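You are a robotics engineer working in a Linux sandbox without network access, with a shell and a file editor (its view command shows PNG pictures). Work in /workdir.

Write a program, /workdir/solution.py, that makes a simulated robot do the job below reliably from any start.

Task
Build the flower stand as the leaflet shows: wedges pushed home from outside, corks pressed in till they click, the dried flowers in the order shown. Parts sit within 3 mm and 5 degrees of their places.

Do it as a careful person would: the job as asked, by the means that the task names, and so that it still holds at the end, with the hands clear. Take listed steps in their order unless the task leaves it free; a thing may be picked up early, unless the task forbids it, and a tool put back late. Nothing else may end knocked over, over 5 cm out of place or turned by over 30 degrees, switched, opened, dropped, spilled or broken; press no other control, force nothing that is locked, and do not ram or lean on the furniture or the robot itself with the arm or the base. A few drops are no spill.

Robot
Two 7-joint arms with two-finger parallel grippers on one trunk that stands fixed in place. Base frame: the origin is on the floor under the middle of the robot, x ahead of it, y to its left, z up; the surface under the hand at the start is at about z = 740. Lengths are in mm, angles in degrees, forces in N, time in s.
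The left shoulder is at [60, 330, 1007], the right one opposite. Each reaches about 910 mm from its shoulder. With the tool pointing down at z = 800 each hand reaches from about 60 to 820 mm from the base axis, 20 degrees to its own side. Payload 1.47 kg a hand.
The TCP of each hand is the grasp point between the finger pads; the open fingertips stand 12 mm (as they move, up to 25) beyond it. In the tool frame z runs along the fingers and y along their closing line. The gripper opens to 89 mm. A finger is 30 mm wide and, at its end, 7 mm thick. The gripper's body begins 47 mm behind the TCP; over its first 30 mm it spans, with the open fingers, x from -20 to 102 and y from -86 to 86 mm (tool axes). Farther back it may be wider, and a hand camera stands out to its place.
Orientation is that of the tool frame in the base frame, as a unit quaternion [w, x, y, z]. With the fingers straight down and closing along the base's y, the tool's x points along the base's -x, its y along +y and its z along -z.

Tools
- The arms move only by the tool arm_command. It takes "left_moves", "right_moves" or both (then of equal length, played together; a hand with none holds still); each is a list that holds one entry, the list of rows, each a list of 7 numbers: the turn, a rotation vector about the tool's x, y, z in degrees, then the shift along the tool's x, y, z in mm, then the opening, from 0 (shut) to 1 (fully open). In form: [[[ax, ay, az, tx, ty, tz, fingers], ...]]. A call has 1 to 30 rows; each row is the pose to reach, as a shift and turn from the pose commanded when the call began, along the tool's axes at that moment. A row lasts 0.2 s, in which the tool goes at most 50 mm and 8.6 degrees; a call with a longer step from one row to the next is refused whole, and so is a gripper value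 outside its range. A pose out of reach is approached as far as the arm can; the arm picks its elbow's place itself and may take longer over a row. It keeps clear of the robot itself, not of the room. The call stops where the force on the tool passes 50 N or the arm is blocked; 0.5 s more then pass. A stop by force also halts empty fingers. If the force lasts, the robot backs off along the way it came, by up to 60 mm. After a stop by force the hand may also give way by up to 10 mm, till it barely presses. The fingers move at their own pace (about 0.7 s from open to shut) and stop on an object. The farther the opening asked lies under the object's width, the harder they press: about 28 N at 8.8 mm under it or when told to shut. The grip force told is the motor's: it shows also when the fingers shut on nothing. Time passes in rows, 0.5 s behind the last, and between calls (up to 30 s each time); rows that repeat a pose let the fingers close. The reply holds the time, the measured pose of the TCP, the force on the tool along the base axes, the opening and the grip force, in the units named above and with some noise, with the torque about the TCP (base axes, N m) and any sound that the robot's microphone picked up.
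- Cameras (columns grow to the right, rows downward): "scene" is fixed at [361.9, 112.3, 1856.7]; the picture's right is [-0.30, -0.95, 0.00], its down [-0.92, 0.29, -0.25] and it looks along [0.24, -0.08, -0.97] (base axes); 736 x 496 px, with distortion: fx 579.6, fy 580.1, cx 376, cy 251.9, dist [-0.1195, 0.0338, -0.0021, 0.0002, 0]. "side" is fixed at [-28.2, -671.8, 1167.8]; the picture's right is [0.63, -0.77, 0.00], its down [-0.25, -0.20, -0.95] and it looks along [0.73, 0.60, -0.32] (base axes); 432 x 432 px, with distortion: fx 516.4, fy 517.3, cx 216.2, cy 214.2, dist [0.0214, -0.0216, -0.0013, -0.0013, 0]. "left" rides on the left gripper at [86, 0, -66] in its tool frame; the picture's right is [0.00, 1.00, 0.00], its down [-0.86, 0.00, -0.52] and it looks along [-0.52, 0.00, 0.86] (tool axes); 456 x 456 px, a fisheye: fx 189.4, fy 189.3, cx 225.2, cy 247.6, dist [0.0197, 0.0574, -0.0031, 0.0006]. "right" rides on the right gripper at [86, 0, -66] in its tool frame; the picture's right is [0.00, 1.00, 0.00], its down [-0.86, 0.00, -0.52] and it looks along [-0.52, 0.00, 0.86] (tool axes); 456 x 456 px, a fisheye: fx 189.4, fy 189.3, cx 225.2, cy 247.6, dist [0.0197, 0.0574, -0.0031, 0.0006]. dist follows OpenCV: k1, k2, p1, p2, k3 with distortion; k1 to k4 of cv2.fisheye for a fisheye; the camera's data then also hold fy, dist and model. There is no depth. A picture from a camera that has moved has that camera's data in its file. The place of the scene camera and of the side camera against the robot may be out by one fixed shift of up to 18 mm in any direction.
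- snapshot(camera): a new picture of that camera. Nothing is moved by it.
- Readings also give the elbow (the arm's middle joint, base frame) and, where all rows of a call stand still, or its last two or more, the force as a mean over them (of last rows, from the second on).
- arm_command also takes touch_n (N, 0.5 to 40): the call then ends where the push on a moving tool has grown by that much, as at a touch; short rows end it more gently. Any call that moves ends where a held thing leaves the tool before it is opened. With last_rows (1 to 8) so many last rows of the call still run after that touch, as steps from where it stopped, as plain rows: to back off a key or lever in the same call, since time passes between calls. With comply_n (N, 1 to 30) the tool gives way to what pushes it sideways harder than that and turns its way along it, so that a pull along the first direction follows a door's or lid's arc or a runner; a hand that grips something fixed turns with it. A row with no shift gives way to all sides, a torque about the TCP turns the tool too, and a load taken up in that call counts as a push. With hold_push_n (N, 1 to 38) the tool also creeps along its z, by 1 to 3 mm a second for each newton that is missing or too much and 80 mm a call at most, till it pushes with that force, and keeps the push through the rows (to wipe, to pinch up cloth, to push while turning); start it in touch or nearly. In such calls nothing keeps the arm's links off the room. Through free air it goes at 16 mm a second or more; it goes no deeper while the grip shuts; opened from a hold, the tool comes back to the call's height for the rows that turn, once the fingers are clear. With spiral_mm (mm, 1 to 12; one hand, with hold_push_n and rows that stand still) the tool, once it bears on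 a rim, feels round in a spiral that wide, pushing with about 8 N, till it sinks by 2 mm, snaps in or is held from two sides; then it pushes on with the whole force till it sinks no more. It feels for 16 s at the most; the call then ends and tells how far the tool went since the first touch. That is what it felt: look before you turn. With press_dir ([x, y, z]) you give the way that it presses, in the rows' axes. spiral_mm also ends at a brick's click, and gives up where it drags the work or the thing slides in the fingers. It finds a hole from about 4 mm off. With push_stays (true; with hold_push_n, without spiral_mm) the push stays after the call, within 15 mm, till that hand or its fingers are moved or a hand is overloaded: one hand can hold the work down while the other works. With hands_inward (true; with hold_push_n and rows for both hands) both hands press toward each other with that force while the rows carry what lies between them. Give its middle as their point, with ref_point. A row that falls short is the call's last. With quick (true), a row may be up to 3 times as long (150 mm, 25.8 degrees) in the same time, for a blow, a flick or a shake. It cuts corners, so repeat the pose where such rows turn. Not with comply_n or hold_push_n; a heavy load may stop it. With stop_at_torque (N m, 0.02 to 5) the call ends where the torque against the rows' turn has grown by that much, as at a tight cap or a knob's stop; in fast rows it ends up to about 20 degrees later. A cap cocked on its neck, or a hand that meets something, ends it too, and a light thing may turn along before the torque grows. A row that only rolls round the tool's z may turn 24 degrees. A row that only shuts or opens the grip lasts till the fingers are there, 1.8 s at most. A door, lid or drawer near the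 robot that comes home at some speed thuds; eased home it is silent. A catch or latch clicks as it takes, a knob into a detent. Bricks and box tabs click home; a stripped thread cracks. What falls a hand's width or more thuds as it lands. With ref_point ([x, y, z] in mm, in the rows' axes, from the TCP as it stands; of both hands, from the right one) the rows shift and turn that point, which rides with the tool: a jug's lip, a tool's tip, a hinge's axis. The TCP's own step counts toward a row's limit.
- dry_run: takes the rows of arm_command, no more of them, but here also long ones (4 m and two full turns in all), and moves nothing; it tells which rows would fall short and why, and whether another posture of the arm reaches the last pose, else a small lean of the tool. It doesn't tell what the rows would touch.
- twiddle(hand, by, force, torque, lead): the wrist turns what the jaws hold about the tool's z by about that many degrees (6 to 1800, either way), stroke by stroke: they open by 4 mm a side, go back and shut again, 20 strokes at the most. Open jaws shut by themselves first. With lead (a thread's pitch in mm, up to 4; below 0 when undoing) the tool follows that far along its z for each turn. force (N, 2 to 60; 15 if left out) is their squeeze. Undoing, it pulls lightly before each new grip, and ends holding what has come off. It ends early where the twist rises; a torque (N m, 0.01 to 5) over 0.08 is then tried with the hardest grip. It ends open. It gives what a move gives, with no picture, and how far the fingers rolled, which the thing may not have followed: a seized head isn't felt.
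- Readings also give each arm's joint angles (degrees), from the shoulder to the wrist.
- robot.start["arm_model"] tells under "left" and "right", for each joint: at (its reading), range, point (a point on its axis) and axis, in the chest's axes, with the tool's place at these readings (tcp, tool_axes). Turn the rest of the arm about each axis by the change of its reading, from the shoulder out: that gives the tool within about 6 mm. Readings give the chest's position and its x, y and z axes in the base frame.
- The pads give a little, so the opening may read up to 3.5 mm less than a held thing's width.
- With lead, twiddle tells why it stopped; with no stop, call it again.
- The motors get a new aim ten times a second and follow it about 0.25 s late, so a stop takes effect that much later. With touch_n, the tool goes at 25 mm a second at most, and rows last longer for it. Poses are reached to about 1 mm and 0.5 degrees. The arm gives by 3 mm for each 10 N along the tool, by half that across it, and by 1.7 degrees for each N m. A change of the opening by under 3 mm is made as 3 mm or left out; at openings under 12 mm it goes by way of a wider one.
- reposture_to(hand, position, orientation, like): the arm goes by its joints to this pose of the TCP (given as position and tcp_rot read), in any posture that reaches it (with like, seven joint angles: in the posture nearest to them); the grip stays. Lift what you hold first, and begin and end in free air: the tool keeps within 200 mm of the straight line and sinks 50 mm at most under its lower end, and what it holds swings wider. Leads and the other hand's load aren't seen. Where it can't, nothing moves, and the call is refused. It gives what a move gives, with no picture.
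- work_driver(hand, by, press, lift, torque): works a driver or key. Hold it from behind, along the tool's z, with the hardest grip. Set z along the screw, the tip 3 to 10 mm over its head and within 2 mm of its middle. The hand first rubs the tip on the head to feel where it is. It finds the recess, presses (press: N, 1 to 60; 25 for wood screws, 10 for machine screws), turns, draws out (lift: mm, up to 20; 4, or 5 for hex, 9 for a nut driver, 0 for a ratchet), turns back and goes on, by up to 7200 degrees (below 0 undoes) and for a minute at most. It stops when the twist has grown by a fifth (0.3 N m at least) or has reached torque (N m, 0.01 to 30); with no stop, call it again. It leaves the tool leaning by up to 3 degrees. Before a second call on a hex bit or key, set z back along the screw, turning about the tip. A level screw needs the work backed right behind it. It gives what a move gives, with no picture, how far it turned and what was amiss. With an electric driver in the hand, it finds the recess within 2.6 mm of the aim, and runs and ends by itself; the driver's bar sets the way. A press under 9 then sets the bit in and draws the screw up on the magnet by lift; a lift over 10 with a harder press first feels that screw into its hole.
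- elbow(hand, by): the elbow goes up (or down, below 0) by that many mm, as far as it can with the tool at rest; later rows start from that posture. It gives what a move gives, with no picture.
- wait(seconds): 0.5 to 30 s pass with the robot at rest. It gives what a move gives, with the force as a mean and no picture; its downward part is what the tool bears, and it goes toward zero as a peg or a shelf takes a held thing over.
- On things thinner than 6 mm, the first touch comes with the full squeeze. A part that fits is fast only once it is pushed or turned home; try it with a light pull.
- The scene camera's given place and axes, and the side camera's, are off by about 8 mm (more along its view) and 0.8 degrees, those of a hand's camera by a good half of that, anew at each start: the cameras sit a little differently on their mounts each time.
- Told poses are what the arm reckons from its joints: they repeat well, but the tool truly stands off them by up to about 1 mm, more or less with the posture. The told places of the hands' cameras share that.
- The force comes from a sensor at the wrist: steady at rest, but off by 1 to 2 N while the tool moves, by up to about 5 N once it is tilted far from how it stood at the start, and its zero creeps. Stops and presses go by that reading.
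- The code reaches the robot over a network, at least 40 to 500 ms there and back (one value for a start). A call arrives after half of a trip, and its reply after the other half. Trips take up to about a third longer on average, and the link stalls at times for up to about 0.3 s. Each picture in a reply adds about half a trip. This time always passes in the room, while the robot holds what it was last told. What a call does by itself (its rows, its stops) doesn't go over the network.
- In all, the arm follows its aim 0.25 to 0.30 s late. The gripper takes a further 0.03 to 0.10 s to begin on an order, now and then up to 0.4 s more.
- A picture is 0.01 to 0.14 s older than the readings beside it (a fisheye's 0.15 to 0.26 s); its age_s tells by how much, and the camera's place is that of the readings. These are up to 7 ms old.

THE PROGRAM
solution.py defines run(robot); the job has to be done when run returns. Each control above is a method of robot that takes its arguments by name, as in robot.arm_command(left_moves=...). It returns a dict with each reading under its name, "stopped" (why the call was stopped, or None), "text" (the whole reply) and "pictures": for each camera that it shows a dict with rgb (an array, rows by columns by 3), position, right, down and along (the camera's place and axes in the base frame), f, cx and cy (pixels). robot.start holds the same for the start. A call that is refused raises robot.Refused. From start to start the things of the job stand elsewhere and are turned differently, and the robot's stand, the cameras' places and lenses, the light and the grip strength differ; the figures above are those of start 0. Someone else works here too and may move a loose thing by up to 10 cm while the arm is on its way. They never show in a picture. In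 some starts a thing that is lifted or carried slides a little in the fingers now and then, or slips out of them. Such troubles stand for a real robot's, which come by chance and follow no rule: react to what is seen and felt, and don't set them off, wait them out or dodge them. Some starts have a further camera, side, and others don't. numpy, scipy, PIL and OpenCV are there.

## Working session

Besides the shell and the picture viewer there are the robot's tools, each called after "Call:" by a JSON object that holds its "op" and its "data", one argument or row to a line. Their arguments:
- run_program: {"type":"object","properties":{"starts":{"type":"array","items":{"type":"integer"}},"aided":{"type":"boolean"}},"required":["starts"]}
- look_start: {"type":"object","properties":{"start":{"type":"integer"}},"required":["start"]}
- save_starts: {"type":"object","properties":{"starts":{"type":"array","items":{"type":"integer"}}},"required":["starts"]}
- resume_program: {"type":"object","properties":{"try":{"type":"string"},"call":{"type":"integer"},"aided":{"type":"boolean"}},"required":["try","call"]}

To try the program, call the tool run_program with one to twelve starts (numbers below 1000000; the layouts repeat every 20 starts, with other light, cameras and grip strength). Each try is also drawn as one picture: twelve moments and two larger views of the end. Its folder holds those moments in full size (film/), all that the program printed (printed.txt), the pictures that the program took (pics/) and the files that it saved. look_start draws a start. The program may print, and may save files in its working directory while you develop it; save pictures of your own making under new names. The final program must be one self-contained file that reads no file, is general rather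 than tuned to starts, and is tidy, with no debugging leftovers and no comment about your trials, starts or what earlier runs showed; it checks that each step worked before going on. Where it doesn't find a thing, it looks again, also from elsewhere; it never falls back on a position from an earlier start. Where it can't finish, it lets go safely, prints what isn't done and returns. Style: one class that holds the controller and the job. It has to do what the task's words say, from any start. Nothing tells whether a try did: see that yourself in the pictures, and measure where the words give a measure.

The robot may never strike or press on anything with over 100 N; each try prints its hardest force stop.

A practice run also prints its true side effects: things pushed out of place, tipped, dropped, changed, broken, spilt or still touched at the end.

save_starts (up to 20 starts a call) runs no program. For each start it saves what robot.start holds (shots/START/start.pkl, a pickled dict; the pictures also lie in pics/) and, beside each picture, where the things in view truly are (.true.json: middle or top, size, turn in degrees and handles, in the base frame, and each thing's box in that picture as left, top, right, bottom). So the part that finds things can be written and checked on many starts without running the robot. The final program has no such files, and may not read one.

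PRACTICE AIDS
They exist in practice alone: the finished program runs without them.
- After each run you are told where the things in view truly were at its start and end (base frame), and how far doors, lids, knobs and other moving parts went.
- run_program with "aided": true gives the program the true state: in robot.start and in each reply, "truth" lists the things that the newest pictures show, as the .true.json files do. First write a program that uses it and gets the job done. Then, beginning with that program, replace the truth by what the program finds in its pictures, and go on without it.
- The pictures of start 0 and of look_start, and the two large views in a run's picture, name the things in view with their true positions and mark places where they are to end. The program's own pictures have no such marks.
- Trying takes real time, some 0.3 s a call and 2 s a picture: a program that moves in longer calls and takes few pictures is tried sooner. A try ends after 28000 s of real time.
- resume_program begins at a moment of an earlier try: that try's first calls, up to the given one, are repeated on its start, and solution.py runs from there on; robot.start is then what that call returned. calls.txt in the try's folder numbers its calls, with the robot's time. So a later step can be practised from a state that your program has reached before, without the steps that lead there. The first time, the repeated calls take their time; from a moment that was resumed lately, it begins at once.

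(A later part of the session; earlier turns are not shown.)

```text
    left err [-0.4  0.9  0.1] [-0.14 -0.07 -0.1 ] [39.7, -0.4, -47.0, 121.5, 5.5, 55.3, 122.9] [0.0, 0.0, -0.2]

start 9: the program ran to its end; ended at 20 s after 21 calls; force stops 0; side effects: none; picture: runs/005_start9/film.png
truly, at the start (base frame, mm): stand plinth middle [561.0, 39.0, 751.0], turned 108.0 degrees; slate sign middle [500.0, -270.0, 763.0], turned -90.0 degrees; stepped post middle [723.0, 205.0, 794.0], turned 5.0 degrees; stepped post middle [590.0, 218.0, 802.0], turned -93.0 degrees; dark rail middle [555.0, 404.0, 761.0], turned 3.0 degrees; pale rail middle [559.0, 319.0, 761.0], turned 3.0 degrees; wedge middle [673.0, -300.0, 758.0], turned 89.0 degrees; wedge middle [455.0, -391.0, 743.0], turned 109.0 degrees; glass tube middle [482.0, -101.0, 753.0], turned 13.0 degrees; glass tube middle [699.0, -104.0, 753.0], turned -15.0 degrees; glass tube middle [596.0, -178.0, 794.0], turned 92.0 degrees; glass tube middle [659.0, -405.0, 786.0], turned -18.0 degrees; lavender stem middle [701.0, -297.0, 830.0], turned -90.0 degrees; billy button stem middle [701.0, -185.0, 819.0], turned -90.0 degrees; globe amaranth stem middle [701.0, -353.0, 820.0], turned -90.0 degrees; bunny tail stem middle [701.0, -241.0, 826.0], turned -90.0 degrees
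truly, at the end (base frame, mm): stand plinth middle [561.0, 39.0, 751.0], turned 108.0 degrees; slate sign middle [500.0, -270.0, 763.0], turned -90.0 degrees; stepped post middle [723.0, 205.0, 794.0], turned 5.0 degrees; stepped post middle [590.0, 218.0, 802.0], turned -93.0 degrees; dark rail middle [555.0, 404.0, 761.0], turned 3.0 degrees; pale rail middle [559.0, 319.0, 761.0], turned 3.0 degrees; wedge middle [673.0, -300.0, 758.0], turned 89.0 degrees; wedge middle [455.0, -391.0, 743.0], turned 109.0 degrees; glass tube middle [482.0, -101.0, 753.0], turned 13.0 degrees; glass tube middle [699.0, -104.0, 753.0], turned -15.0 degrees; glass tube middle [596.0, -178.0, 794.0], turned 92.0 degrees; glass tube middle [659.0, -405.0, 786.0], turned -18.0 degrees; lavender stem middle [701.0, -297.0, 830.0], turned -90.0 degrees; billy button stem middle [701.0, -185.0, 819.0], turned -90.0 degrees; globe amaranth stem middle [701.0, -353.0, 820.0], turned -90.0 degrees; bunny tail stem middle [701.0, -241.0, 826.0], turned -90.0 degrees
9, 124.1, 5.5, 56.4, 125.3] [-0.1, 0.2, 0.0]
plan [  29.7   -0.4   -1.3  119.4   -6.8   59.7 -101.2] [0.02297978] maxdq 52.0 dist 112.0
reposture_to dt 2.0 real 6.3 None
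    left err [0.  0.4 0. ] [-0.22  0.16 -0.09] [35.3, -0.3, -6.9, 119.2, -6.6, 60.0, -101.3] [0.0, -0.1, 0.0]
      cam [ 86.6   -1.01 -66.86]
      cam [ 87.95   0.23 -65.47]
arm_command dt 2.7 real 6.8 None
    left err [-0.  -0.  -0.2] [-0.2   0.11  0.34] [26.6, 24.2, -8.0, 85.8, -0.3, 75.0, -38.3] [-0.1, -0.1, 0.1]
    right err [ 0.1  0.3 -0.5] [-0.06 -0.1   0.08] [-7.8, 23.9, 7.1, 86.5, 2.3, 73.2, 55.5] [-0.2, -0.1, 0.0]
      cam [ 8.751e+01 -8.000e-02 -6.674e+01]
      cam [ 86.63   1.56 -65.68]
arm_command dt 3.1 real 7.7 None
    left err [0.2 0.2 0. ] [ 0.01 -0.   -0.08] [25.4, 18.1, -24.5, 96.5, 13.3, 70.5, 54.3] [-0.1, -0.1, -0.1]
    right err [-0.  -0.1 -0.2] [-0.09 -0.06 -0.07] [-4.3, 29.2, 24.3, 80.6, -15.9, 77.7, -35.5] [0.1, 0.0, -0.1]
      cam [ 86.21   1.01 -66.68]
      cam [ 85.41  -0.67 -65.08]
arm_command dt 2.7 real 6.2 None
    left err [ 0.   0.1 -0.3] [-0.18 -0.17  0.  ] [32.6, -12.7, -27.5, 131.7, -2.4, 54.9, 139.7] [0.0, -0.2, 0.1]
    right err [-0.3  0.3  0. ] [ 0.06  0.1  -0.01] [-15.8, 0.9, 35.6, 118.2, -7.0, 58.9, -109.8] [0.1, 0.1, -0.1]
      cam [ 85.4    0.14 -67.07]
      cam [ 86.52  -1.27 -65.44]
wait dt 1.7 real 3.0 None
    left err [ 0.1 -0.  -0.2] [-0.33 -0.23  0.01] [32.6, -12.7, -27.5, 131.7, -2.4, 54.9, 139.7] [0.0, -0.2, 0.0]
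    right err [-0.1  0.3  0.3] [ 0.12 -0.05 -0.01] [-15.8, 0.9, 35.5, 118.2, -7.0, 59.0, -109.7] [0.2, 0.2, -0.2]
      cam [ 85.35   0.31 -67.06]
arm_command dt 1.4 real 3.2 None
    left err [ 0.1 -0.  -0.2] [-0.18 -0.17  0.  ] [32.6, -12.7, -27.5, 131.7, -2.4, 54.9, 139.7] [-0.1, -0.1, -0.1]
arm_command dt 1.0 real 2.3 None
    left err [-0.4  0.1 -0.2] [-0.33 -0.23  0.01] [32.6, -12.7, -27.5, 131.7, -2.4, 54.9, 139.7] [-0.1, -0.2, 0.0]
arm_command dt 1.3 real 3.1 None
    left err [-0.9 -0.  -0.2] [-0.18 -0.17  0.  ] [32.6, -12.7, -27.5, 131.7, -2.4, 54.9, 139.7] [0.0, 0.0, 0.0]
arm_command dt 0.9 real 2.9 None
    left err [-0.1  0.6  0.1] [-0.28 -0.13  0.16] [32.7, -12.5, -27.5, 131.5, -2.3, 54.9, 139.7] [-0.1, 0.0, -0.1]
arm_command dt 0.9 real 2.3 None
    left err [-0.9  0.1 -0.3] [-0.18 -0.17  0.  ] [32.6, -12.0, -27.5, 132.8, -2.0, 53.1, 139.4] [0.0, 0.1, 0.0]
arm_command dt 1.1 real 2.5 None
    left err [-0.8 -0.1  0.1] [-0.33 -0.23  0.01] [32.6, -12.0, -27.5, 132.8, -2.0, 53.1, 139.4] [-0.1, 0.1, -0.1]

start 12: the program ran to its end; ended at 30 s after 21 calls; force stops 0; side effects: none; picture: runs/005_start12/film.png
truly, at the start (base frame, mm): stand plinth middle [661.0, -113.0, 751.0], turned 167.0 degrees; slate sign middle [500.0, -370.0, 763.0], turned -90.0 degrees; stepped post middle [626.0, -4.0, 760.0], turned 79.0 degrees; stepped post middle [528.0, 0.0, 748.0], turned 166.0 degrees; dark rail middle [611.0, 287.0, 761.0], turned 3.0 degrees; pale rail middle [614.0, 202.0, 761.0], turned 3.0 degrees; wedge middle [449.0, -356.0, 743.0], turned -55.0 degrees; wedge middle [446.0, -489.0, 743.0], turned 61.0 degrees; glass tube middle [742.0, -362.0, 786.0], turned 166.0 degrees; glass tube middle [752.0, -552.0, 753.0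], turned -160.0 degrees; glass tube middle [625.0, -189.0, 763.0], turned 122.0 degrees; glass tube middle [536.0, -504.0, 786.0], turned 41.0 degrees; lavender stem middle [702.0, -396.0, 830.0], turned -90.0 degrees; billy button stem middle [701.0, -284.0, 819.0], turned -90.0 degrees; globe amaranth stem middle [701.0, -452.0, 820.0], turned -90.0 degrees; bunny tail stem middle [702.0, -340.0, 826.0], turned -90.0 degrees
truly, at the end (base frame, mm): stand plinth middle [661.0, -113.0, 751.0], turned 167.0 degrees; slate sign middle [500.0, -370.0, 763.0], turned -90.0 degrees; stepped post middle [626.0, -4.0, 760.0], turned 79.0 degrees; stepped post middle [528.0, 0.0, 748.0], turned 166.0 degrees; dark rail middle [611.0, 287.0, 761.0], turned 3.0 degrees; pale rail middle [614.0, 202.0, 761.0], turned 3.0 degrees; wedge middle [449.0, -356.0, 743.0], turned -55.0 degrees; wedge middle [446.0, -489.0, 743.0], turned 61.0 degrees; glass tube middle [742.0, -362.0, 786.0], turned 166.0 degrees; glass tube middle [752.0, -552.0, 753.0], turned -160.0 degrees; glass tube middle [625.0, -189.0, 763.0], turned 122.0 degrees; glass tube middle [536.0, -504.0, 786.0], turned 41.0 degrees; lavender stem middle [702.0, -396.0, 830.0], turned -90.0 degrees; billy button stem middle [701.0, -284.0, 819.0], turned -90.0 degrees; globe amaranth stem middle [701.0, -452.0, 820.0], turned -90.0 degrees; bunny tail stem middle [702.0, -340.0, 826.0], turned -90.0 degrees
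 -0.3] [ 0.24 -0.02 -0.01] [-8.1, -0.6, -9.1, 119.9, 6.1, 58.1, 112.6] [-0.2, 0.0, 0.0]
plan [ 38.8  21.4  -1.4  90.7  -5.9  67.4 -93.3] [0.01939458] maxdq 39.0 dist 287.0
reposture_to dt 1.9 real 6.1 None
    left err [ 0.   0.  -0.3] [-0.37  0.21 -0.13] [36.3, 21.6, 1.5, 90.4, -6.8, 67.9, -92.6] [-0.1, -0.1, -0.2]
      cam [ 86.18  -0.44 -66.43]
      cam [ 87.17  -0.27 -66.01]
arm_command dt 3.7 real 7.4 None
    left err [-0.5  0.5 -0.4] [ 0.09 -0.06  0.07] [31.0, 61.9, -8.1, 22.6, 4.0, 101.1, -29.9] [-0.3, -0.1, 0.0]
    right err [ 0.1 -0.5 -0.2] [-0.12  0.05 -0.07] [-10.2, 26.4, -2.0, 82.3, 5.3, 75.6, 43.6] [0.0, -0.1, -0.1]
      cam [ 86.9   -0.41 -66.64]
      cam [ 86.92   1.1  -65.56]
arm_command dt 3.9 real 8.3 None
    left err [-0.3  0.5 -0.2] [-0.03 -0.16  0.08] [33.1, 34.6, -25.6, 73.2, 20.3, 78.0, 63.7] [-0.3, -0.1, -0.2]
    right err [ 0.2 -0.1 -0.1] [ 0.02 -0.    0.08] [-8.4, 24.6, 15.8, 86.0, -11.6, 74.3, -47.4] [0.2, 0.0, -0.2]
      cam [ 86.28   1.02 -66.94]
      cam [ 85.66  -0.1  -65.51]
arm_command dt 3.5 real 7.8 None
    left err [-0.2  0.4 -0.5] [-0.03 -0.11 -0.  ] [59.1, 4.0, -41.1, 116.3, 6.7, 55.6, 147.6] [-0.3, 0.1, 0.1]
    right err [-0.3  0.3 -0.6] [-0.14 -0.07 -0.1 ] [-15.6, -4.2, 22.5, 123.9, -3.9, 56.4, -124.1] [-0.1, 0.3, -0.2]
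      cam [ 85.46   0.33 -66.58]
      cam [ 86.11  -0.68 -65.77]
wait dt 2.5 real 4.2 None
    left err [-0.2  0.4 -0.6] [ 0.01 -0.01 -0.01] [59.1, 4.0, -41.1, 116.3, 6.7, 55.6, 147.6] [-0.2, 0.1, 0.2]
    right err [-0.2  0.3 -0.5] [-0.14 -0.07 -0.1 ] [-15.6, -4.2, 22.5, 123.9, -3.9, 56.4, -124.1] [0.1, 0.2, -0.3]
      cam [ 85.56   0.14 -66.52]
arm_command dt 1.9 real 4.4 None
    left err [-0.2  0.3 -0.6] [ 0.01 -0.01 -0.01] [59.1, 4.0, -41.1, 116.3, 6.7, 55.6, 147.6] [-0.1, 0.1, 0.1]
arm_command dt 1.1 real 3.0 None
    left err [-0.7  0.4 -0.6] [ 0.01 -0.01 -0.01] [59.1, 4.0, -41.1, 116.3, 6.7, 55.6, 147.6] [-0.2, 0.0, 0.0]
arm_command dt 1.5 real 4.9 None
    left err [ 0.3  0.3 -0.2] [ 0.01 -0.01 -0.01] [58.9, 4.3, -41.1, 115.9, 7.0, 55.7, 147.3] [0.0, 0.0, 0.2]
arm_command dt 1.1 real 2.8 None
    left err [-0.3  0.2 -0.3] [ 0.01 -0.01 -0.01] [59.0, 4.3, -41.0, 116.0, 6.9, 55.7, 147.5] [0.1, 0.2, 0.2]
arm_command dt 1.2 real 3.0 None
    left err [0.1 0.4 0.2] [ 0.01 -0.01 -0.01] [58.7, 5.1, -40.9, 116.8, 7.6, 54.3, 146.9] [0.0, 0.3, 0.3]
arm_command dt 1.3 real 3.6 None
    left err [ 0.   0.4 -0.1] [ 0.01 -0.01 -0.01] [58.7, 5.0, -40.9, 116.9, 7.6, 54.2, 146.9] [0.1, 0.2, 0.0]

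start 14: the program ran to its end; ended at 26 s after 21 calls; force stops 0; side effects: none; picture: runs/005_start14/film.png
truly, at the start (base frame, mm): stand plinth middle [612.0, 89.0, 751.0], turned 87.0 degrees; slate sign middle [500.0, -220.0, 763.0], turned -90.0 degrees; stepped post middle [539.0, 336.0, 802.0], turned 81.0 degrees; stepped post middle [691.0, 190.0, 748.0], turned 135.0 degrees; dark rail middle [591.0, 470.0, 761.0], turned -7.0 degrees; pale rail middle [581.0, 386.0, 761.0], turned -7.0 degrees; wedge middle [459.0, -284.0, 755.0], turned 29.0 degrees; wedge middle [466.0, -354.0, 750.0], turned 143.0 degrees; glass tube middle [599.0, -185.0, 794.0], turned 132.0 degrees; glass tube middle [532.0, -181.0, 794.0], turned -96.0 degrees; glass tube middle [560.0, -354.0, 786.0], turned -40.0 degrees; glass tube middle [635.0, -304.0, 794.0], turned -90.0 degrees; lavender stem middle [702.0, -246.0, 830.0], turned -90.0 degrees; billy button stem middle [701.0, -134.0, 819.0], turned -90.0 degrees; globe amaranth stem middle [701.0, -302.0, 820.0], turned -90.0 degrees; bunny tail stem middle [701.0, -190.0, 826.0], turned -90.0 degrees
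truly, at the end (base frame, mm): stand plinth middle [612.0, 89.0, 751.0], turned 87.0 degrees; slate sign middle [500.0, -220.0, 763.0], turned -90.0 degrees; stepped post middle [539.0, 336.0, 802.0], turned 81.0 degrees; stepped post middle [691.0, 190.0, 748.0], turned 135.0 degrees; dark rail middle [591.0, 470.0, 761.0], turned -7.0 degrees; pale rail middle [581.0, 386.0, 761.0], turned -7.0 degrees; wedge middle [459.0, -284.0, 755.0], turned 29.0 degrees; wedge middle [466.0, -354.0, 750.0], turned 143.0 degrees; glass tube middle [599.0, -185.0, 794.0], turned 132.0 degrees; glass tube middle [532.0, -181.0, 794.0], turned -96.0 degrees; glass tube middle [560.0, -354.0, 786.0], turned -40.0 degrees; glass tube middle [635.0, -304.0, 794.0], turned -90.0 degrees; lavender stem middle [702.0, -246.0, 830.0], turned -90.0 degrees; billy button stem middle [701.0, -134.0, 819.0], turned -90.0 degrees; globe amaranth stem middle [701.0, -302.0, 820.0], turned -90.0 degrees; bunny tail stem middle [701.0, -190.0, 826.0], turned -90.0 degrees
5] [0.04 0.14 0.  ] [4.8, -4.3, -3.1, 124.4, 4.8, 55.8, 132.1] [0.0, 0.1, 0.2]
plan [  21.2    0.6   -1.3  118.4   -6.5   58.8 -109.9] [0.02643566] maxdq 44.0 dist 243.0
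reposture_to dt 1.9 real 7.1 None
    left err [-0.1  0.  -0.7] [-0.17  0.05  0.01] [26.0, 0.8, -6.0, 118.3, -6.4, 59.0, -109.9] [0.1, 0.2, -0.1]
      cam [ 87.23   0.29 -66.7 ]
      cam [ 86.04   0.86 -65.4 ]
arm_command dt 2.9 real 6.9 None
    left err [ 0.2 -0.1 -0.6] [-0.22 -0.15  0.09] [20.1, 27.6, -8.2, 80.9, -0.4, 76.3, -44.6] [0.2, 0.0, 0.0]
    right err [-0.3  0.1 -0.7] [ 0.18 -0.11 -0.19] [-1.2, 23.6, 4.9, 87.1, 3.6, 72.3, 59.3] [0.1, -0.2, 0.2]
      cam [ 86.27   0.9  -66.92]
      cam [ 85.25  -0.26 -65.65]
arm_command dt 3.2 real 7.3 None
    left err [-0.3 -0.3  0.4] [-0.03 -0.16  0.08] [18.2, 25.3, -25.5, 86.7, 16.0, 74.8, 46.8] [0.1, 0.2, -0.1]
    right err [-0.2  0.2  0.1] [ 0.11  0.05 -0.08] [2.5, 32.1, 22.2, 75.7, -15.2, 79.5, -31.8] [0.0, 0.0, 0.1]
      cam [ 85.82  -0.32 -66.49]
      cam [ 87.14  -0.88 -65.58]
arm_command dt 2.9 real 5.7 None
    left err [-0.2  0.1  0.1] [-0.17 -0.17  0.15] [28.5, -5.6, -32.1, 124.9, 2.0, 55.8, 128.3] [-0.1, 0.1, 0.0]
    right err [ 0.4 -0.1 -0.3] [-0.08  0.04  0.26] [-9.1, 5.2, 35.3, 113.9, -10.1, 60.4, -101.9] [0.2, 0.1, -0.2]
      cam [ 86.43  -0.98 -66.48]
      cam [ 88.01   0.62 -65.59]
wait dt 1.9 real 3.1 None
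    left err [-0.1 -0.   0.2] [-0.17 -0.17  0.15] [28.5, -5.6, -32.1, 124.8, 2.0, 55.8, 128.3] [-0.1, 0.0, -0.1]
    right err [ 0.3  0.2 -0.2] [-0.08  0.04  0.26] [-9.1, 5.3, 35.3, 113.8, -10.1, 60.5, -101.9] [0.0, 0.1, 0.0]
      cam [ 86.51  -1.05 -66.39]
arm_command dt 1.5 real 3.3 None
    left err [-0.1 -0.   0.2] [-0.17 -0.17  0.15] [28.5, -5.6, -32.1, 124.8, 2.0, 55.8, 128.3] [0.1, 0.0, 0.0]
arm_command dt 0.9 real 2.5 None
    left err [-0.6 -0.   0.2] [-0.17 -0.17  0.15] [28.5, -5.6, -32.1, 124.8, 2.0, 55.8, 128.3] [-0.1, 0.1, -0.1]
arm_command dt 1.4 real 3.4 None
    left err [ 0.  -0.3 -0.2] [-0.17 -0.17  0.15] [28.5, -5.4, -32.1, 124.6, 2.1, 55.8, 128.2] [-0.1, 0.1, 0.1]
arm_command dt 1.0 real 3.5 None
    left err [-0.1  0.7 -0.2] [-0.17 -0.17  0.15] [28.5, -5.4, -32.1, 124.6, 2.1, 55.8, 128.2] [-0.1, 0.1, 0.0]
arm_command dt 0.9 real 2.8 None
    left err [-0.4  0.1  0.2] [-0.13 -0.07  0.15] [28.4, -4.6, -32.1, 125.6, 2.7, 54.4, 127.8] [-0.2, 0.1, 0.2]
arm_command dt 1.2 real 3.1 None
    left err [-0.4  0.1  0.2] [-0.13 -0.07  0.15] [28.4, -4.6, -32.1, 125.5, 2.7, 54.5, 127.8] [0.0, 0.1, 0.2]

start 15: the program ran to its end; ended at 22 s after 21 calls; force stops 0; side effects: none; picture: runs/005_start15/film.png
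truly, at the start (base frame, mm): stand plinth middle [625.0, 178.0, 751.0], turned 160.0 degrees; slate sign middle [500.0, -170.0, 763.0], turned -90.0 degrees; stepped post middle [488.0, 341.0, 802.0], turned 167.0 degrees; stepped post middle [714.0, 334.0, 802.0], turned 143.0 degrees; dark rail middle [589.0, 501.0, 761.0], turned 2.0 degrees; pale rail middle [592.0, 417.0, 761.0], turned 2.0 degrees; wedge middle [614.0, -30.0, 743.0], turned 26.0 degrees; wedge middle [460.0, -283.0, 743.0], turned 90.0 degrees; glass tube middle [457.0, -227.0, 786.0], turned -161.0 degrees; glass tube middle [589.0, -353.0, 753.0], turned -4.0 degrees; glass tube middle [457.0, -175.0, 786.0], turned 146.0 degrees; glass tube middle [704.0, -303.0, 786.0], turned -84.0 degrees; lavender stem middle [701.0, -197.0, 830.0], turned -90.0 degrees; billy button stem middle [701.0, -85.0, 819.0], turned -90.0 degrees; globe amaranth stem middle [701.0, -253.0, 820.0], turned -90.0 degrees; bunny tail stem middle [701.0, -141.0, 826.0], turned -90.0 degrees
truly, at the end (base frame, mm): stand plinth middle [625.0, 178.0, 751.0], turned 160.0 degrees; slate sign middle [500.0, -170.0, 763.0], turned -90.0 degrees; stepped post middle [488.0, 341.0, 802.0], turned 167.0 degrees; stepped post middle [714.0, 334.0, 802.0], turned 143.0 degrees; dark rail middle [589.0, 501.0, 761.0], turned 2.0 degrees; pale rail middle [592.0, 417.0, 761.0], turned 2.0 degrees; wedge middle [614.0, -30.0, 743.0], turned 26.0 degrees; wedge middle [460.0, -283.0, 743.0], turned 90.0 degrees; glass tube middle [457.0, -227.0, 786.0], turned -161.0 degrees; glass tube middle [589.0, -353.0, 753.0], turned -4.0 degrees; glass tube middle [457.0, -175.0, 786.0], turned 146.0 degrees; glass tube middle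 [704.0, -303.0, 786.0], turned -84.0 degrees; lavender stem middle [701.0, -197.0, 830.0], turned -90.0 degrees; billy button stem middle [701.0, -85.0, 819.0], turned -90.0 degrees; globe amaranth stem middle [701.0, -253.0, 820.0], turned -90.0 degrees; bunny tail stem middle [701.0, -141.0, 826.0], turned -90.0 degrees
] [-0.16  0.31 -0.09] [14.0, -3.6, -5.8, 123.5, 4.0, 55.7, 139.0] [-0.1, 0.3, 0.0]
plan [  14.3   -0.2   -1.2  119.5   -6.2   57.8 -116.7] [0.02928919] maxdq 39.0 dist 174.0
reposture_to dt 1.6 real 6.3 None
    left err [-0.1  0.1 -0.5] [ 0.08  0.04 -0.1 ] [19.2, -0.2, -6.0, 119.6, -6.1, 57.8, -116.6] [-0.2, 0.4, -0.2]
      cam [ 86.98   0.24 -66.89]
      cam [ 85.54   0.57 -65.5 ]
arm_command dt 2.2 real 7.2 None
    left err [-0.4 -0.5 -0.6] [ 0.08 -0.06 -0.08] [14.7, 27.3, -7.9, 81.4, -1.1, 75.3, -49.4] [-0.3, 0.4, 0.0]
    right err [-0.5  0.1  0.3] [ 0.19  0.14 -0.09] [9.0, 24.3, -1.7, 85.8, 6.4, 72.4, 62.5] [-0.1, 0.0, -0.1]
      cam [ 85.66   0.82 -66.71]
      cam [ 85.82  -0.48 -65.29]
arm_command dt 2.6 real 8.2 None
    left err [-0.8  0.2  0.3] [ 0.21  0.11 -0.09] [11.9, 28.8, -25.3, 81.4, 16.5, 77.0, 41.9] [-0.1, 0.5, -0.2]
    right err [0.1 0.1 0.3] [-0.04  0.1   0.08] [11.9, 35.7, 16.2, 68.8, -12.6, 81.8, -29.3] [-0.2, -0.3, 0.4]
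      cam [ 86.25  -0.68 -66.3 ]
      cam [ 87.46  -0.18 -65.54]
arm_command dt 2.3 real 6.0 None
    left err [-0.5 -0.2  0.3] [-0.1   0.04 -0.11] [24.5, -1.3, -35.3, 120.5, 5.1, 57.4, 119.6] [0.1, 0.2, 0.1]
    right err [-0.3 -0.1  0.2] [-0.17 -0.17  0.26] [2.0, 9.7, 30.1, 108.4, -12.3, 62.3, -95.5] [-0.1, 0.0, 0.1]
      cam [ 86.92  -0.54 -66.59]
      cam [ 87.11   0.88 -65.54]
wait dt 1.2 real 2.9 None
    left err [-0.4 -0.1  0.3] [ 0.01 -0.01 -0.11] [24.5, -1.2, -35.3, 120.4, 5.1, 57.5, 119.6] [-0.1, 0.1, 0.4]
    right err [-0.2 -0.1  0.2] [-0.12 -0.07  0.26] [2.0, 9.7, 30.1, 108.4, -12.3, 62.4, -95.4] [-0.2, 0.1, 0.1]
      cam [ 86.87  -0.66 -66.66]
arm_command dt 1.2 real 3.0 None
    left err [-0.4 -0.1  0.3] [-0.1   0.04 -0.11] [24.5, -1.2, -35.3, 120.4, 5.1, 57.5, 119.6] [0.0, 0.3, 0.3]
arm_command dt 0.8 real 2.2 None
    left err [-0.9 -0.1  0.3] [-0.1   0.04 -0.11] [24.5, -1.2, -35.3, 120.4, 5.1, 57.5, 119.6] [0.1, 0.3, 0.1]
arm_command dt 1.2 real 4.2 None
    left err [-0.1  0.3  0.4] [-0.1   0.04 -0.11] [24.5, -0.9, -35.4, 120.1, 5.3, 57.5, 119.4] [0.0, 0.5, 0.0]
arm_command dt 0.8 real 2.6 None
    left err [-0.4  0.1  0.2] [-0.09  0.04 -0.  ] [24.5, -1.0, -35.3, 120.3, 5.2, 57.5, 119.6] [0.2, 0.3, -0.2]
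arm_command dt 0.8 real 2.5 None
    left err [0.1 0.5 0.1] [-0.05  0.14 -0.11] [24.4, -0.2, -35.3, 121.2, 5.9, 55.9, 119.0] [0.0, 0.5, -0.1]
arm_command dt 1.0 real 3.4 None
    left err [-0.1  0.4  0.3] [-0.14 -0.07 -0.1 ] [24.4, -0.3, -35.3, 121.2, 5.9, 55.9, 119.0] [-0.1, 0.4, -0.2]

start 16: the program ran to its end; ended at 22 s after 21 calls; force stops 0; side effects: none; picture: runs/005_start16/film.png
truly, at the start (base frame, mm): stand plinth middle [574.0, -19.0, 751.0], turned -160.0 degrees; slate sign middle [500.0, -270.0, 763.0], turned -90.0 degrees; stepped post middle [594.0, 216.0, 802.0], turned 108.0 degrees; stepped post middle [715.0, 197.0, 802.0], turned 74.0 degrees; dark rail middle [651.0, 384.0, 761.0], turned -15.0 degrees; pale rail middle [630.0, 302.0, 761.0], turned -15.0 degrees; wedge middle [461.0, -198.0, 755.0], turned -144.0 degrees; wedge middle [456.0, -173.0, 747.0], turned -31.0 degrees; glass tube middle [723.0, -402.0, 786.0], turned -152.0 degrees; glass tube middle [550.0, -454.0, 753.0], turned -179.0 degrees; glass tube middle [690.0, -442.0, 753.0], turned -179.0 degrees; glass tube middle [743.0, -317.0, 786.0], turned -169.0 degrees; lavender stem middle [702.0, -297.0, 830.0], turned -90.0 degrees; billy button stem middle [702.0, -185.0, 819.0], turned -90.0 degrees; globe amaranth stem middle [702.0, -353.0, 820.0], turned -90.0 degrees; bunny tail stem middle [702.0, -241.0, 826.0], turned -90.0 degrees
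truly, at the end (base frame, mm): stand plinth middle [574.0, -19.0, 751.0], turned -160.0 degrees; slate sign middle [500.0, -270.0, 763.0], turned -90.0 degrees; stepped post middle [594.0, 216.0, 802.0], turned 108.0 degrees; stepped post middle [715.0, 197.0, 802.0], turned 74.0 degrees; dark rail middle [651.0, 384.0, 761.0], turned -15.0 degrees; pale rail middle [630.0, 302.0, 761.0], turned -15.0 degrees; wedge middle [461.0, -198.0, 755.0], turned -144.0 degrees; wedge middle [456.0, -173.0, 747.0], turned -31.0 degrees; glass tube middle [723.0, -402.0, 786.0], turned -152.0 degrees; glass tube middle [550.0, -454.0, 753.0], turned -179.0 degrees; glass tube middle [690.0, -442.0, 753.0], turned -179.0 degrees; glass tube middle [743.0, -317.0, 786.0], turned -169.0 degrees; lavender stem middle [702.0, -297.0, 830.0], turned -90.0 degrees; billy button stem middle [702.0, -185.0, 819.0], turned -90.0 degrees; globe amaranth stem middle [702.0, -353.0, 820.0], turned -90.0 degrees; bunny tail stem middle [702.0, -241.0, 826.0], turned -90.0 degrees
 0.12] [2.0, -4.2, -6.7, 124.1, 5.1, 56.4, 125.8] [-0.3, 0.0, 0.6]
plan [  30.5   10.3   -1.5  106.2   -6.2   62.2 -101.1] [0.02264155] maxdq 40.0 dist 202.0
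reposture_to dt 1.6 real 5.1 None
    left err [ 0.1  0.  -0.1] [-0.37  0.22 -0.08] [30.1, 10.6, -1.0, 105.7, -6.2, 62.7, -101.0] [-0.2, 0.5, 0.1]
      cam [ 86.29   1.19 -66.22]
      cam [ 85.23  -0.82 -65.08]
arm_command dt 2.3 real 5.3 None
    left err [-0.1 -0.  -0.1] [-0.01 -0.    0.08] [28.2, 38.0, -10.4, 64.6, 2.7, 82.6, -38.2] [-0.4, 0.6, -0.2]
    right err [ 0.4 -0.4 -0.1] [-0.1   0.05  0.18] [-0.5, 23.7, -2.0, 86.5, 5.9, 73.4, 53.1] [-0.1, -0.2, 0.5]
      cam [ 85.12   0.31 -66.67]
      cam [ 86.57  -1.32 -65.32]
arm_command dt 2.7 real 7.2 None
    left err [-0.3  0.1 -0.3] [ 0.06 -0.1  -0.08] [29.3, 30.4, -30.4, 80.7, 20.6, 76.7, 53.9] [-0.4, 0.8, -0.5]
    right err [-0.3  0.1 -0.1] [ 0.06 -0.1  -0.08] [1.6, 28.2, 16.0, 80.7, -11.7, 77.0, -38.0] [-0.3, -0.4, 0.3]
      cam [ 86.87  -0.61 -66.92]
      cam [ 87.6    1.39 -65.49]
arm_command dt 2.3 real 6.6 None
    left err [-0.6 -0.1  0. ] [-0.04 -0.11 -0.11] [48.4, -2.1, -40.6, 121.5, 3.1, 55.4, 139.2] [-0.2, 0.3, -0.5]
    right err [-0.9  0.2 -0.3] [-0.13 -0.07  0.15] [-6.5, 0.6, 26.2, 118.5, -6.9, 58.6, -109.7] [0.4, -0.4, 0.2]
      cam [ 87.45   0.57 -66.59]
      cam [ 85.69   1.48 -65.22]
wait dt 1.4 real 3.4 None
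    left err [-0.6 -0.1  0. ] [-0.04 -0.11 -0.11] [48.4, -2.1, -40.6, 121.5, 3.1, 55.4, 139.2] [-0.3, 0.4, -0.4]
    right err [-0.8  0.2 -0.2] [-0.02 -0.11  0.25] [-6.5, 0.6, 26.2, 118.5, -6.9, 58.6, -109.7] [0.3, -0.4, 0.0]
      cam [ 87.45   0.57 -66.59]
arm_command dt 1.2 real 3.0 None
    left err [-0.6 -0.1  0. ] [-0.04 -0.11 -0.11] [48.4, -2.1, -40.6, 121.5, 3.1, 55.4, 139.2] [-0.2, 0.3, -0.4]
arm_command dt 0.8 real 2.6 None
    left err [-1.1 -0.1  0. ] [-0.04 -0.11 -0.11] [48.4, -2.1, -40.6, 121.5, 3.1, 55.4, 139.2] [-0.3, 0.3, -0.5]
arm_command dt 1.2 real 4.5 None
    left err [-0.4 -0.3  0. ] [-0.04 -0.11 -0.11] [48.4, -1.8, -40.7, 121.3, 3.3, 55.4, 139.0] [-0.4, 0.2, -0.6]
arm_command dt 0.9 real 2.4 None
    left err [-0.4  0.7  0. ] [-0.04 -0.11 -0.11] [48.4, -1.8, -40.7, 121.3, 3.3, 55.4, 139.0] [-0.4, 0.3, -0.6]
arm_command dt 0.8 real 2.8 None
    left err [0.  0.8 0.1] [-0.04 -0.11 -0.11] [48.2, -0.9, -40.6, 122.2, 4.1, 53.9, 138.4] [-0.4, 0.3, -0.6]
arm_command dt 1.0 real 2.8 None
    left err [-0.1  0.7  0.2] [-0.04 -0.11 -0.11] [48.2, -1.0, -40.6, 122.2, 4.0, 53.9, 138.4] [-0.3, 0.2, -0.5]

start 17: the program ran to its end; ended at 22 s after 21 calls; force stops 0; side effects: none; picture: runs/005_start17/film.png
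truly, at the start (base frame, mm): stand plinth middle [651.0, 73.0, 751.0], turned 17.0 degrees; slate sign middle [550.0, -220.0, 763.0], turned -90.0 degrees; stepped post middle [857.0, 254.0, 748.0], turned -1.0 degrees; stepped post middle [670.0, 261.0, 802.0], turned 159.0 degrees; dark rail middle [650.0, 425.0, 761.0], turned 0.0 degrees; pale rail middle [650.0, 340.0, 761.0], turned 0.0 degrees; wedge middle [706.0, -92.0, 750.0], turned 175.0 degrees; wedge middle [574.0, -237.0, 758.0], turned -94.0 degrees; glass tube middle [601.0, -88.0, 786.0], turned 131.0 degrees; glass tube middle [540.0, -85.0, 786.0], turned -165.0 degrees; glass tube middle [791.0, -344.0, 786.0], turned -93.0 degrees; glass tube middle [667.0, -397.0, 752.0], turned -4.0 degrees; lavender stem middle [751.0, -247.0, 830.0], turned -90.0 degrees; billy button stem middle [751.0, -135.0, 819.0], turned -90.0 degrees; globe amaranth stem middle [751.0, -303.0, 820.0], turned -90.0 degrees; bunny tail stem middle [751.0, -191.0, 826.0], turned -90.0 degrees
truly, at the end (base frame, mm): stand plinth middle [651.0, 73.0, 751.0], turned 17.0 degrees; slate sign middle [550.0, -220.0, 763.0], turned -90.0 degrees; stepped post middle [857.0, 254.0, 748.0], turned -1.0 degrees; stepped post middle [670.0, 261.0, 802.0], turned 159.0 degrees; dark rail middle [650.0, 425.0, 761.0], turned 0.0 degrees; pale rail middle [650.0, 340.0, 761.0], turned 0.0 degrees; wedge middle [706.0, -92.0, 750.0], turned 175.0 degrees; wedge middle [574.0, -237.0, 758.0], turned -94.0 degrees; glass tube middle [601.0, -88.0, 786.0], turned 131.0 degrees; glass tube middle [540.0, -85.0, 786.0], turned -165.0 degrees; glass tube middle [791.0, -344.0, 786.0], turned -93.0 degrees; glass tube middle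 [667.0, -397.0, 752.0], turned -4.0 degrees; lavender stem middle [751.0, -247.0, 830.0], turned -90.0 degrees; billy button stem middle [751.0, -135.0, 819.0], turned -90.0 degrees; globe amaranth stem middle [751.0, -303.0, 820.0], turned -90.0 degrees; bunny tail stem middle [751.0, -191.0, 826.0], turned -90.0 degrees
0.04  0.14 -0.15] [13.0, -1.6, -11.2, 121.5, 4.5, 56.0, 132.3] [-0.1, 0.1, 0.0]
plan [  24.4    5.8   -1.4  112.1   -6.3   60.2 -107. ] [0.02514558] maxdq 34.0 dist 228.0
reposture_to dt 1.5 real 5.2 None
    left err [0.2 0.2 0.3] [-0.27  0.01  0.02] [30.3, 6.0, -7.6, 111.9, -5.6, 60.4, -107.5] [0.2, -0.1, 0.4]
      cam [ 86.54  -1.11 -65.9 ]
      cam [ 87.35   0.3  -65.85]
arm_command dt 2.3 real 5.4 None
    left err [-0.4 -0.3  0.1] [ 0.19 -0.11  0.07] [23.1, 33.2, -9.5, 72.2, 1.0, 79.4, -42.5] [0.1, -0.3, -0.1]
    right err [-0.1 -0.3  0.1] [ 0.08 -0.06 -0.08] [6.7, 27.0, -5.5, 81.8, 8.1, 74.6, 56.6] [0.0, -0.2, -0.1]
      cam [ 87.07  -0.36 -66.95]
      cam [ 86.92   1.44 -65.64]
arm_command dt 2.7 real 7.6 None
    left err [0.4 0.  0.1] [ 0.1   0.05 -0.18] [23.1, 29.8, -29.3, 81.1, 19.3, 76.8, 48.9] [0.0, 0.0, 0.0]
    right err [ 0.1  0.1 -0.3] [-0.1  -0.06 -0.17] [9.2, 34.6, 13.0, 70.3, -11.2, 80.8, -34.9] [0.1, 0.1, 0.0]
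      cam [ 85.99   1.14 -66.37]
      cam [ 85.65  -0.23 -65.7 ]
arm_command dt 2.3 real 6.7 None
    left err [-0.7 -0.  -0.3] [ 0.22 -0.1  -0.02] [39.7, -2.3, -39.4, 121.6, 3.8, 56.2, 131.3] [-0.2, 0.0, -0.1]
    right err [-0.6  0.4 -0.4] [-0.3   0.13  0.01] [-0.2, 7.3, 25.7, 111.1, -10.0, 60.7, -102.9] [-0.1, 0.0, -0.3]
      cam [ 85.69   0.26 -66.58]
      cam [ 86.38  -0.88 -65.68]
wait dt 1.3 real 3.2 None
    left err [-0.6 -0.  -0.3] [ 0.22 -0.1  -0.02] [39.7, -2.2, -39.4, 121.5, 3.8, 56.2, 131.2] [0.0, 0.1, -0.2]
    right err [-0.5  0.4 -0.4] [-0.29  0.13  0.12] [-0.2, 7.3, 25.7, 111.0, -10.0, 60.7, -102.9] [-0.1, 0.1, -0.2]
      cam [ 85.69   0.26 -66.58]
arm_command dt 1.2 real 3.0 None
    left err [-0.6 -0.  -0.2] [ 0.22 -0.1  -0.02] [39.7, -2.2, -39.4, 121.5, 3.8, 56.2, 131.2] [0.0, 0.2, -0.3]
arm_command dt 0.8 real 2.4 None
    left err [ 0.   0.5 -0.2] [ 0.22 -0.1  -0.02] [39.7, -2.0, -39.5, 121.3, 4.0, 56.2, 131.0] [-0.1, -0.2, 0.1]
arm_command dt 1.2 real 4.4 None
    left err [-0.5  0.4 -0.1] [ 0.22 -0.1  -0.02] [39.7, -2.0, -39.5, 121.3, 4.0, 56.2, 131.0] [0.2, -0.1, 0.1]
arm_command dt 0.8 real 2.8 None
    left err [ 0.   0.4 -0.2] [ 0.22 -0.1  -0.02] [39.7, -1.9, -39.4, 121.2, 4.1, 56.2, 131.1] [0.1, -0.2, 0.0]
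arm_command dt 0.8 real 2.6 None
    left err [-0.5  0.4 -0.4] [ 0.22 -0.1  -0.12] [39.5, -1.2, -39.4, 122.3, 4.8, 54.7, 130.6] [-0.1, 0.3, 0.3]
arm_command dt 1.0 real 3.0 None
    left err [-0.4  0.2  0. ] [ 0.22 -0.1  -0.02] [39.6, -1.2, -39.4, 122.3, 4.7, 54.7, 130.6] [0.1, 0.1, 0.2]

start 18: the program ran to its end; ended at 19 s after 21 calls; force stops 0; side effects: none; picture: runs/005_start18/film.png
truly, at the start (base frame, mm): stand plinth middle [712.0, 25.0, 751.0], turned 115.0 degrees; slate sign middle [500.0, -270.0, 763.0], turned -90.0 degrees; stepped post middle [462.0, 223.0, 802.0], turned 81.0 degrees; stepped post middle [811.0, 228.0, 758.0], turned -86.0 degrees; dark rail middle [578.0, 395.0, 761.0], turned -1.0 degrees; pale rail middle [576.0, 310.0, 761.0], turned -1.0 degrees; wedge middle [494.0, -132.0, 754.0], turned -79.0 degrees; wedge middle [454.0, -325.0, 754.0], turned 21.0 degrees; glass tube middle [598.0, -198.0, 794.0], turned -127.0 degrees; glass tube middle [522.0, -190.0, 794.0], turned -64.0 degrees; glass tube middle [635.0, -298.0, 794.0], turned -90.0 degrees; glass tube middle [497.0, -453.0, 753.0], turned 0.0 degrees; lavender stem middle [701.0, -297.0, 830.0], turned -90.0 degrees; billy button stem middle [701.0, -185.0, 819.0], turned -90.0 degrees; globe amaranth stem middle [701.0, -353.0, 820.0], turned -90.0 degrees; bunny tail stem middle [701.0, -241.0, 826.0], turned -90.0 degrees
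truly, at the end (base frame, mm): stand plinth middle [712.0, 25.0, 751.0], turned 115.0 degrees; slate sign middle [500.0, -270.0, 763.0], turned -90.0 degrees; stepped post middle [462.0, 223.0, 802.0], turned 81.0 degrees; stepped post middle [811.0, 228.0, 758.0], turned -86.0 degrees; dark rail middle [578.0, 395.0, 761.0], turned -1.0 degrees; pale rail middle [576.0, 310.0, 761.0], turned -1.0 degrees; wedge middle [494.0, -132.0, 754.0], turned -79.0 degrees; wedge middle [454.0, -325.0, 754.0], turned 21.0 degrees; glass tube middle [598.0, -198.0, 794.0], turned -127.0 degrees; glass tube middle [522.0, -190.0, 794.0], turned -64.0 degrees; glass tube middle [635.0, -298.0, 794.0], turned -90.0 degrees; glass tube middle [497.0, -453.0, 753.0], turned 0.0 degrees; lavender stem middle [701.0, -297.0, 830.0], turned -90.0 degrees; billy button stem middle [701.0, -185.0, 819.0], turned -90.0 degrees; globe amaranth stem middle [701.0, -353.0, 820.0], turned -90.0 degrees; bunny tail stem middle [701.0, -241.0, 826.0], turned -90.0 degrees
] [ 0.04 -0.11  0.11] [-8.0, -4.2, 2.9, 124.2, 6.1, 56.4, 124.8] [-0.2, -0.1, 0.1]
plan [  28.2    8.8   -1.5  108.3   -6.3   61.5 -103.3] [0.02354718] maxdq 45.0 dist 167.0
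reposture_to dt 1.7 real 5.5 None
    left err [ 1.  -0.7 -0.2] [ 0.12 -0.07 -0.26] [27.9, 8.9, -1.1, 108.2, -6.5, 61.4, -102.9] [0.1, -0.1, 0.4]
      cam [ 87.33   1.29 -66.3 ]
      cam [ 85.5    0.42 -65.18]
arm_command dt 3.0 real 8.6 None
    left err [-0.   0.2  0.3] [0.01 0.26 0.18] [26.1, 36.2, -10.1, 67.4, 2.3, 81.3, -40.1] [0.2, 0.2, 0.4]
    right err [ 0.3 -0.3  0.1] [-0.21  0.11  0.09] [-7.8, 23.9, 7.1, 86.5, 2.0, 73.3, 55.6] [0.1, -0.1, 0.2]
      cam [ 85.84   0.55 -66.63]
      cam [ 85.68  -1.42 -65.25]
arm_command dt 2.6 real 7.5 None
    left err [-0.   0.  -0.1] [-0.09 -0.06 -0.07] [26.9, 30.1, -29.9, 80.9, 20.3, 76.5, 51.9] [-0.1, -0.1, 0.3]
    right err [-0.2  0.4  0.4] [ 0.11  0.05 -0.08] [-4.4, 29.3, 24.4, 80.5, -15.7, 77.8, -35.6] [0.0, -0.1, -0.2]
      cam [ 86.1   -0.99 -66.76]
      cam [ 8.770e+01 -4.000e-02 -6.544e+01]
arm_command dt 2.1 real 6.1 None
    left err [-0.3 -0.4 -0.1] [0.07 0.1  0.25] [45.1, -1.8, -40.1, 121.2, 3.4, 55.8, 135.9] [0.2, -0.2, 0.0]
    right err [-0.3 -0.1  0.2] [ 0.    0.25 -0.01] [-16.0, 0.9, 35.7, 118.3, -6.8, 58.9, -109.9] [0.2, -0.3, 0.4]
      cam [ 87.08  -0.36 -66.61]
      cam [ 87.34   1.31 -65.28]
wait dt 1.3 real 2.7 None
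    left err [-0.2 -0.4  0. ] [ 0.03 -0.01  0.25] [45.1, -1.8, -40.1, 121.2, 3.4, 55.8, 135.9] [0.1, -0.3, 0.1]
    right err [-0.2 -0.2  0.2] [ 0.    0.25 -0.01] [-16.0, 0.9, 35.7, 118.2, -6.8, 58.9, -109.9] [0.1, -0.4, 0.4]
      cam [ 87.03  -0.38 -66.77]
arm_command dt 1.1 real 2.4 None
    left err [-0.2 -0.4  0. ] [ 0.03 -0.01  0.25] [45.1, -1.8, -40.1, 121.2, 3.4, 55.8, 135.9] [0.2, -0.1, 0.2]
arm_command dt 0.8 real 2.0 None
    left err [0.1 0.5 0. ] [0.07 0.1  0.25] [45.0, -1.7, -40.2, 121.1, 3.5, 55.9, 135.7] [-0.1, 0.1, 0.0]
arm_command dt 1.2 real 3.0 None
    left err [-0.4  0.5  0.1] [ 0.03 -0.01  0.25] [45.0, -1.7, -40.2, 121.1, 3.5, 55.9, 135.7] [0.0, 0.0, 0.1]
arm_command dt 0.8 real 1.9 None
    left err [-0.2 -0.   0.2] [0.08 0.1  0.35] [45.1, -1.6, -40.1, 121.0, 3.5, 55.9, 135.9] [0.1, 0.3, 0.0]
arm_command dt 0.7 real 2.1 None
    left err [-0.6  0.7  0.2] [0.07 0.1  0.25] [44.9, -0.9, -40.1, 122.1, 4.2, 54.3, 135.2] [0.0, 0.0, 0.3]
arm_command dt 1.0 real 2.4 None
    left err [-0.7  0.6  0.4] [ 0.03 -0.01  0.25] [44.9, -1.0, -40.1, 122.1, 4.2, 54.3, 135.3] [-0.1, 0.1, 0.2]
```

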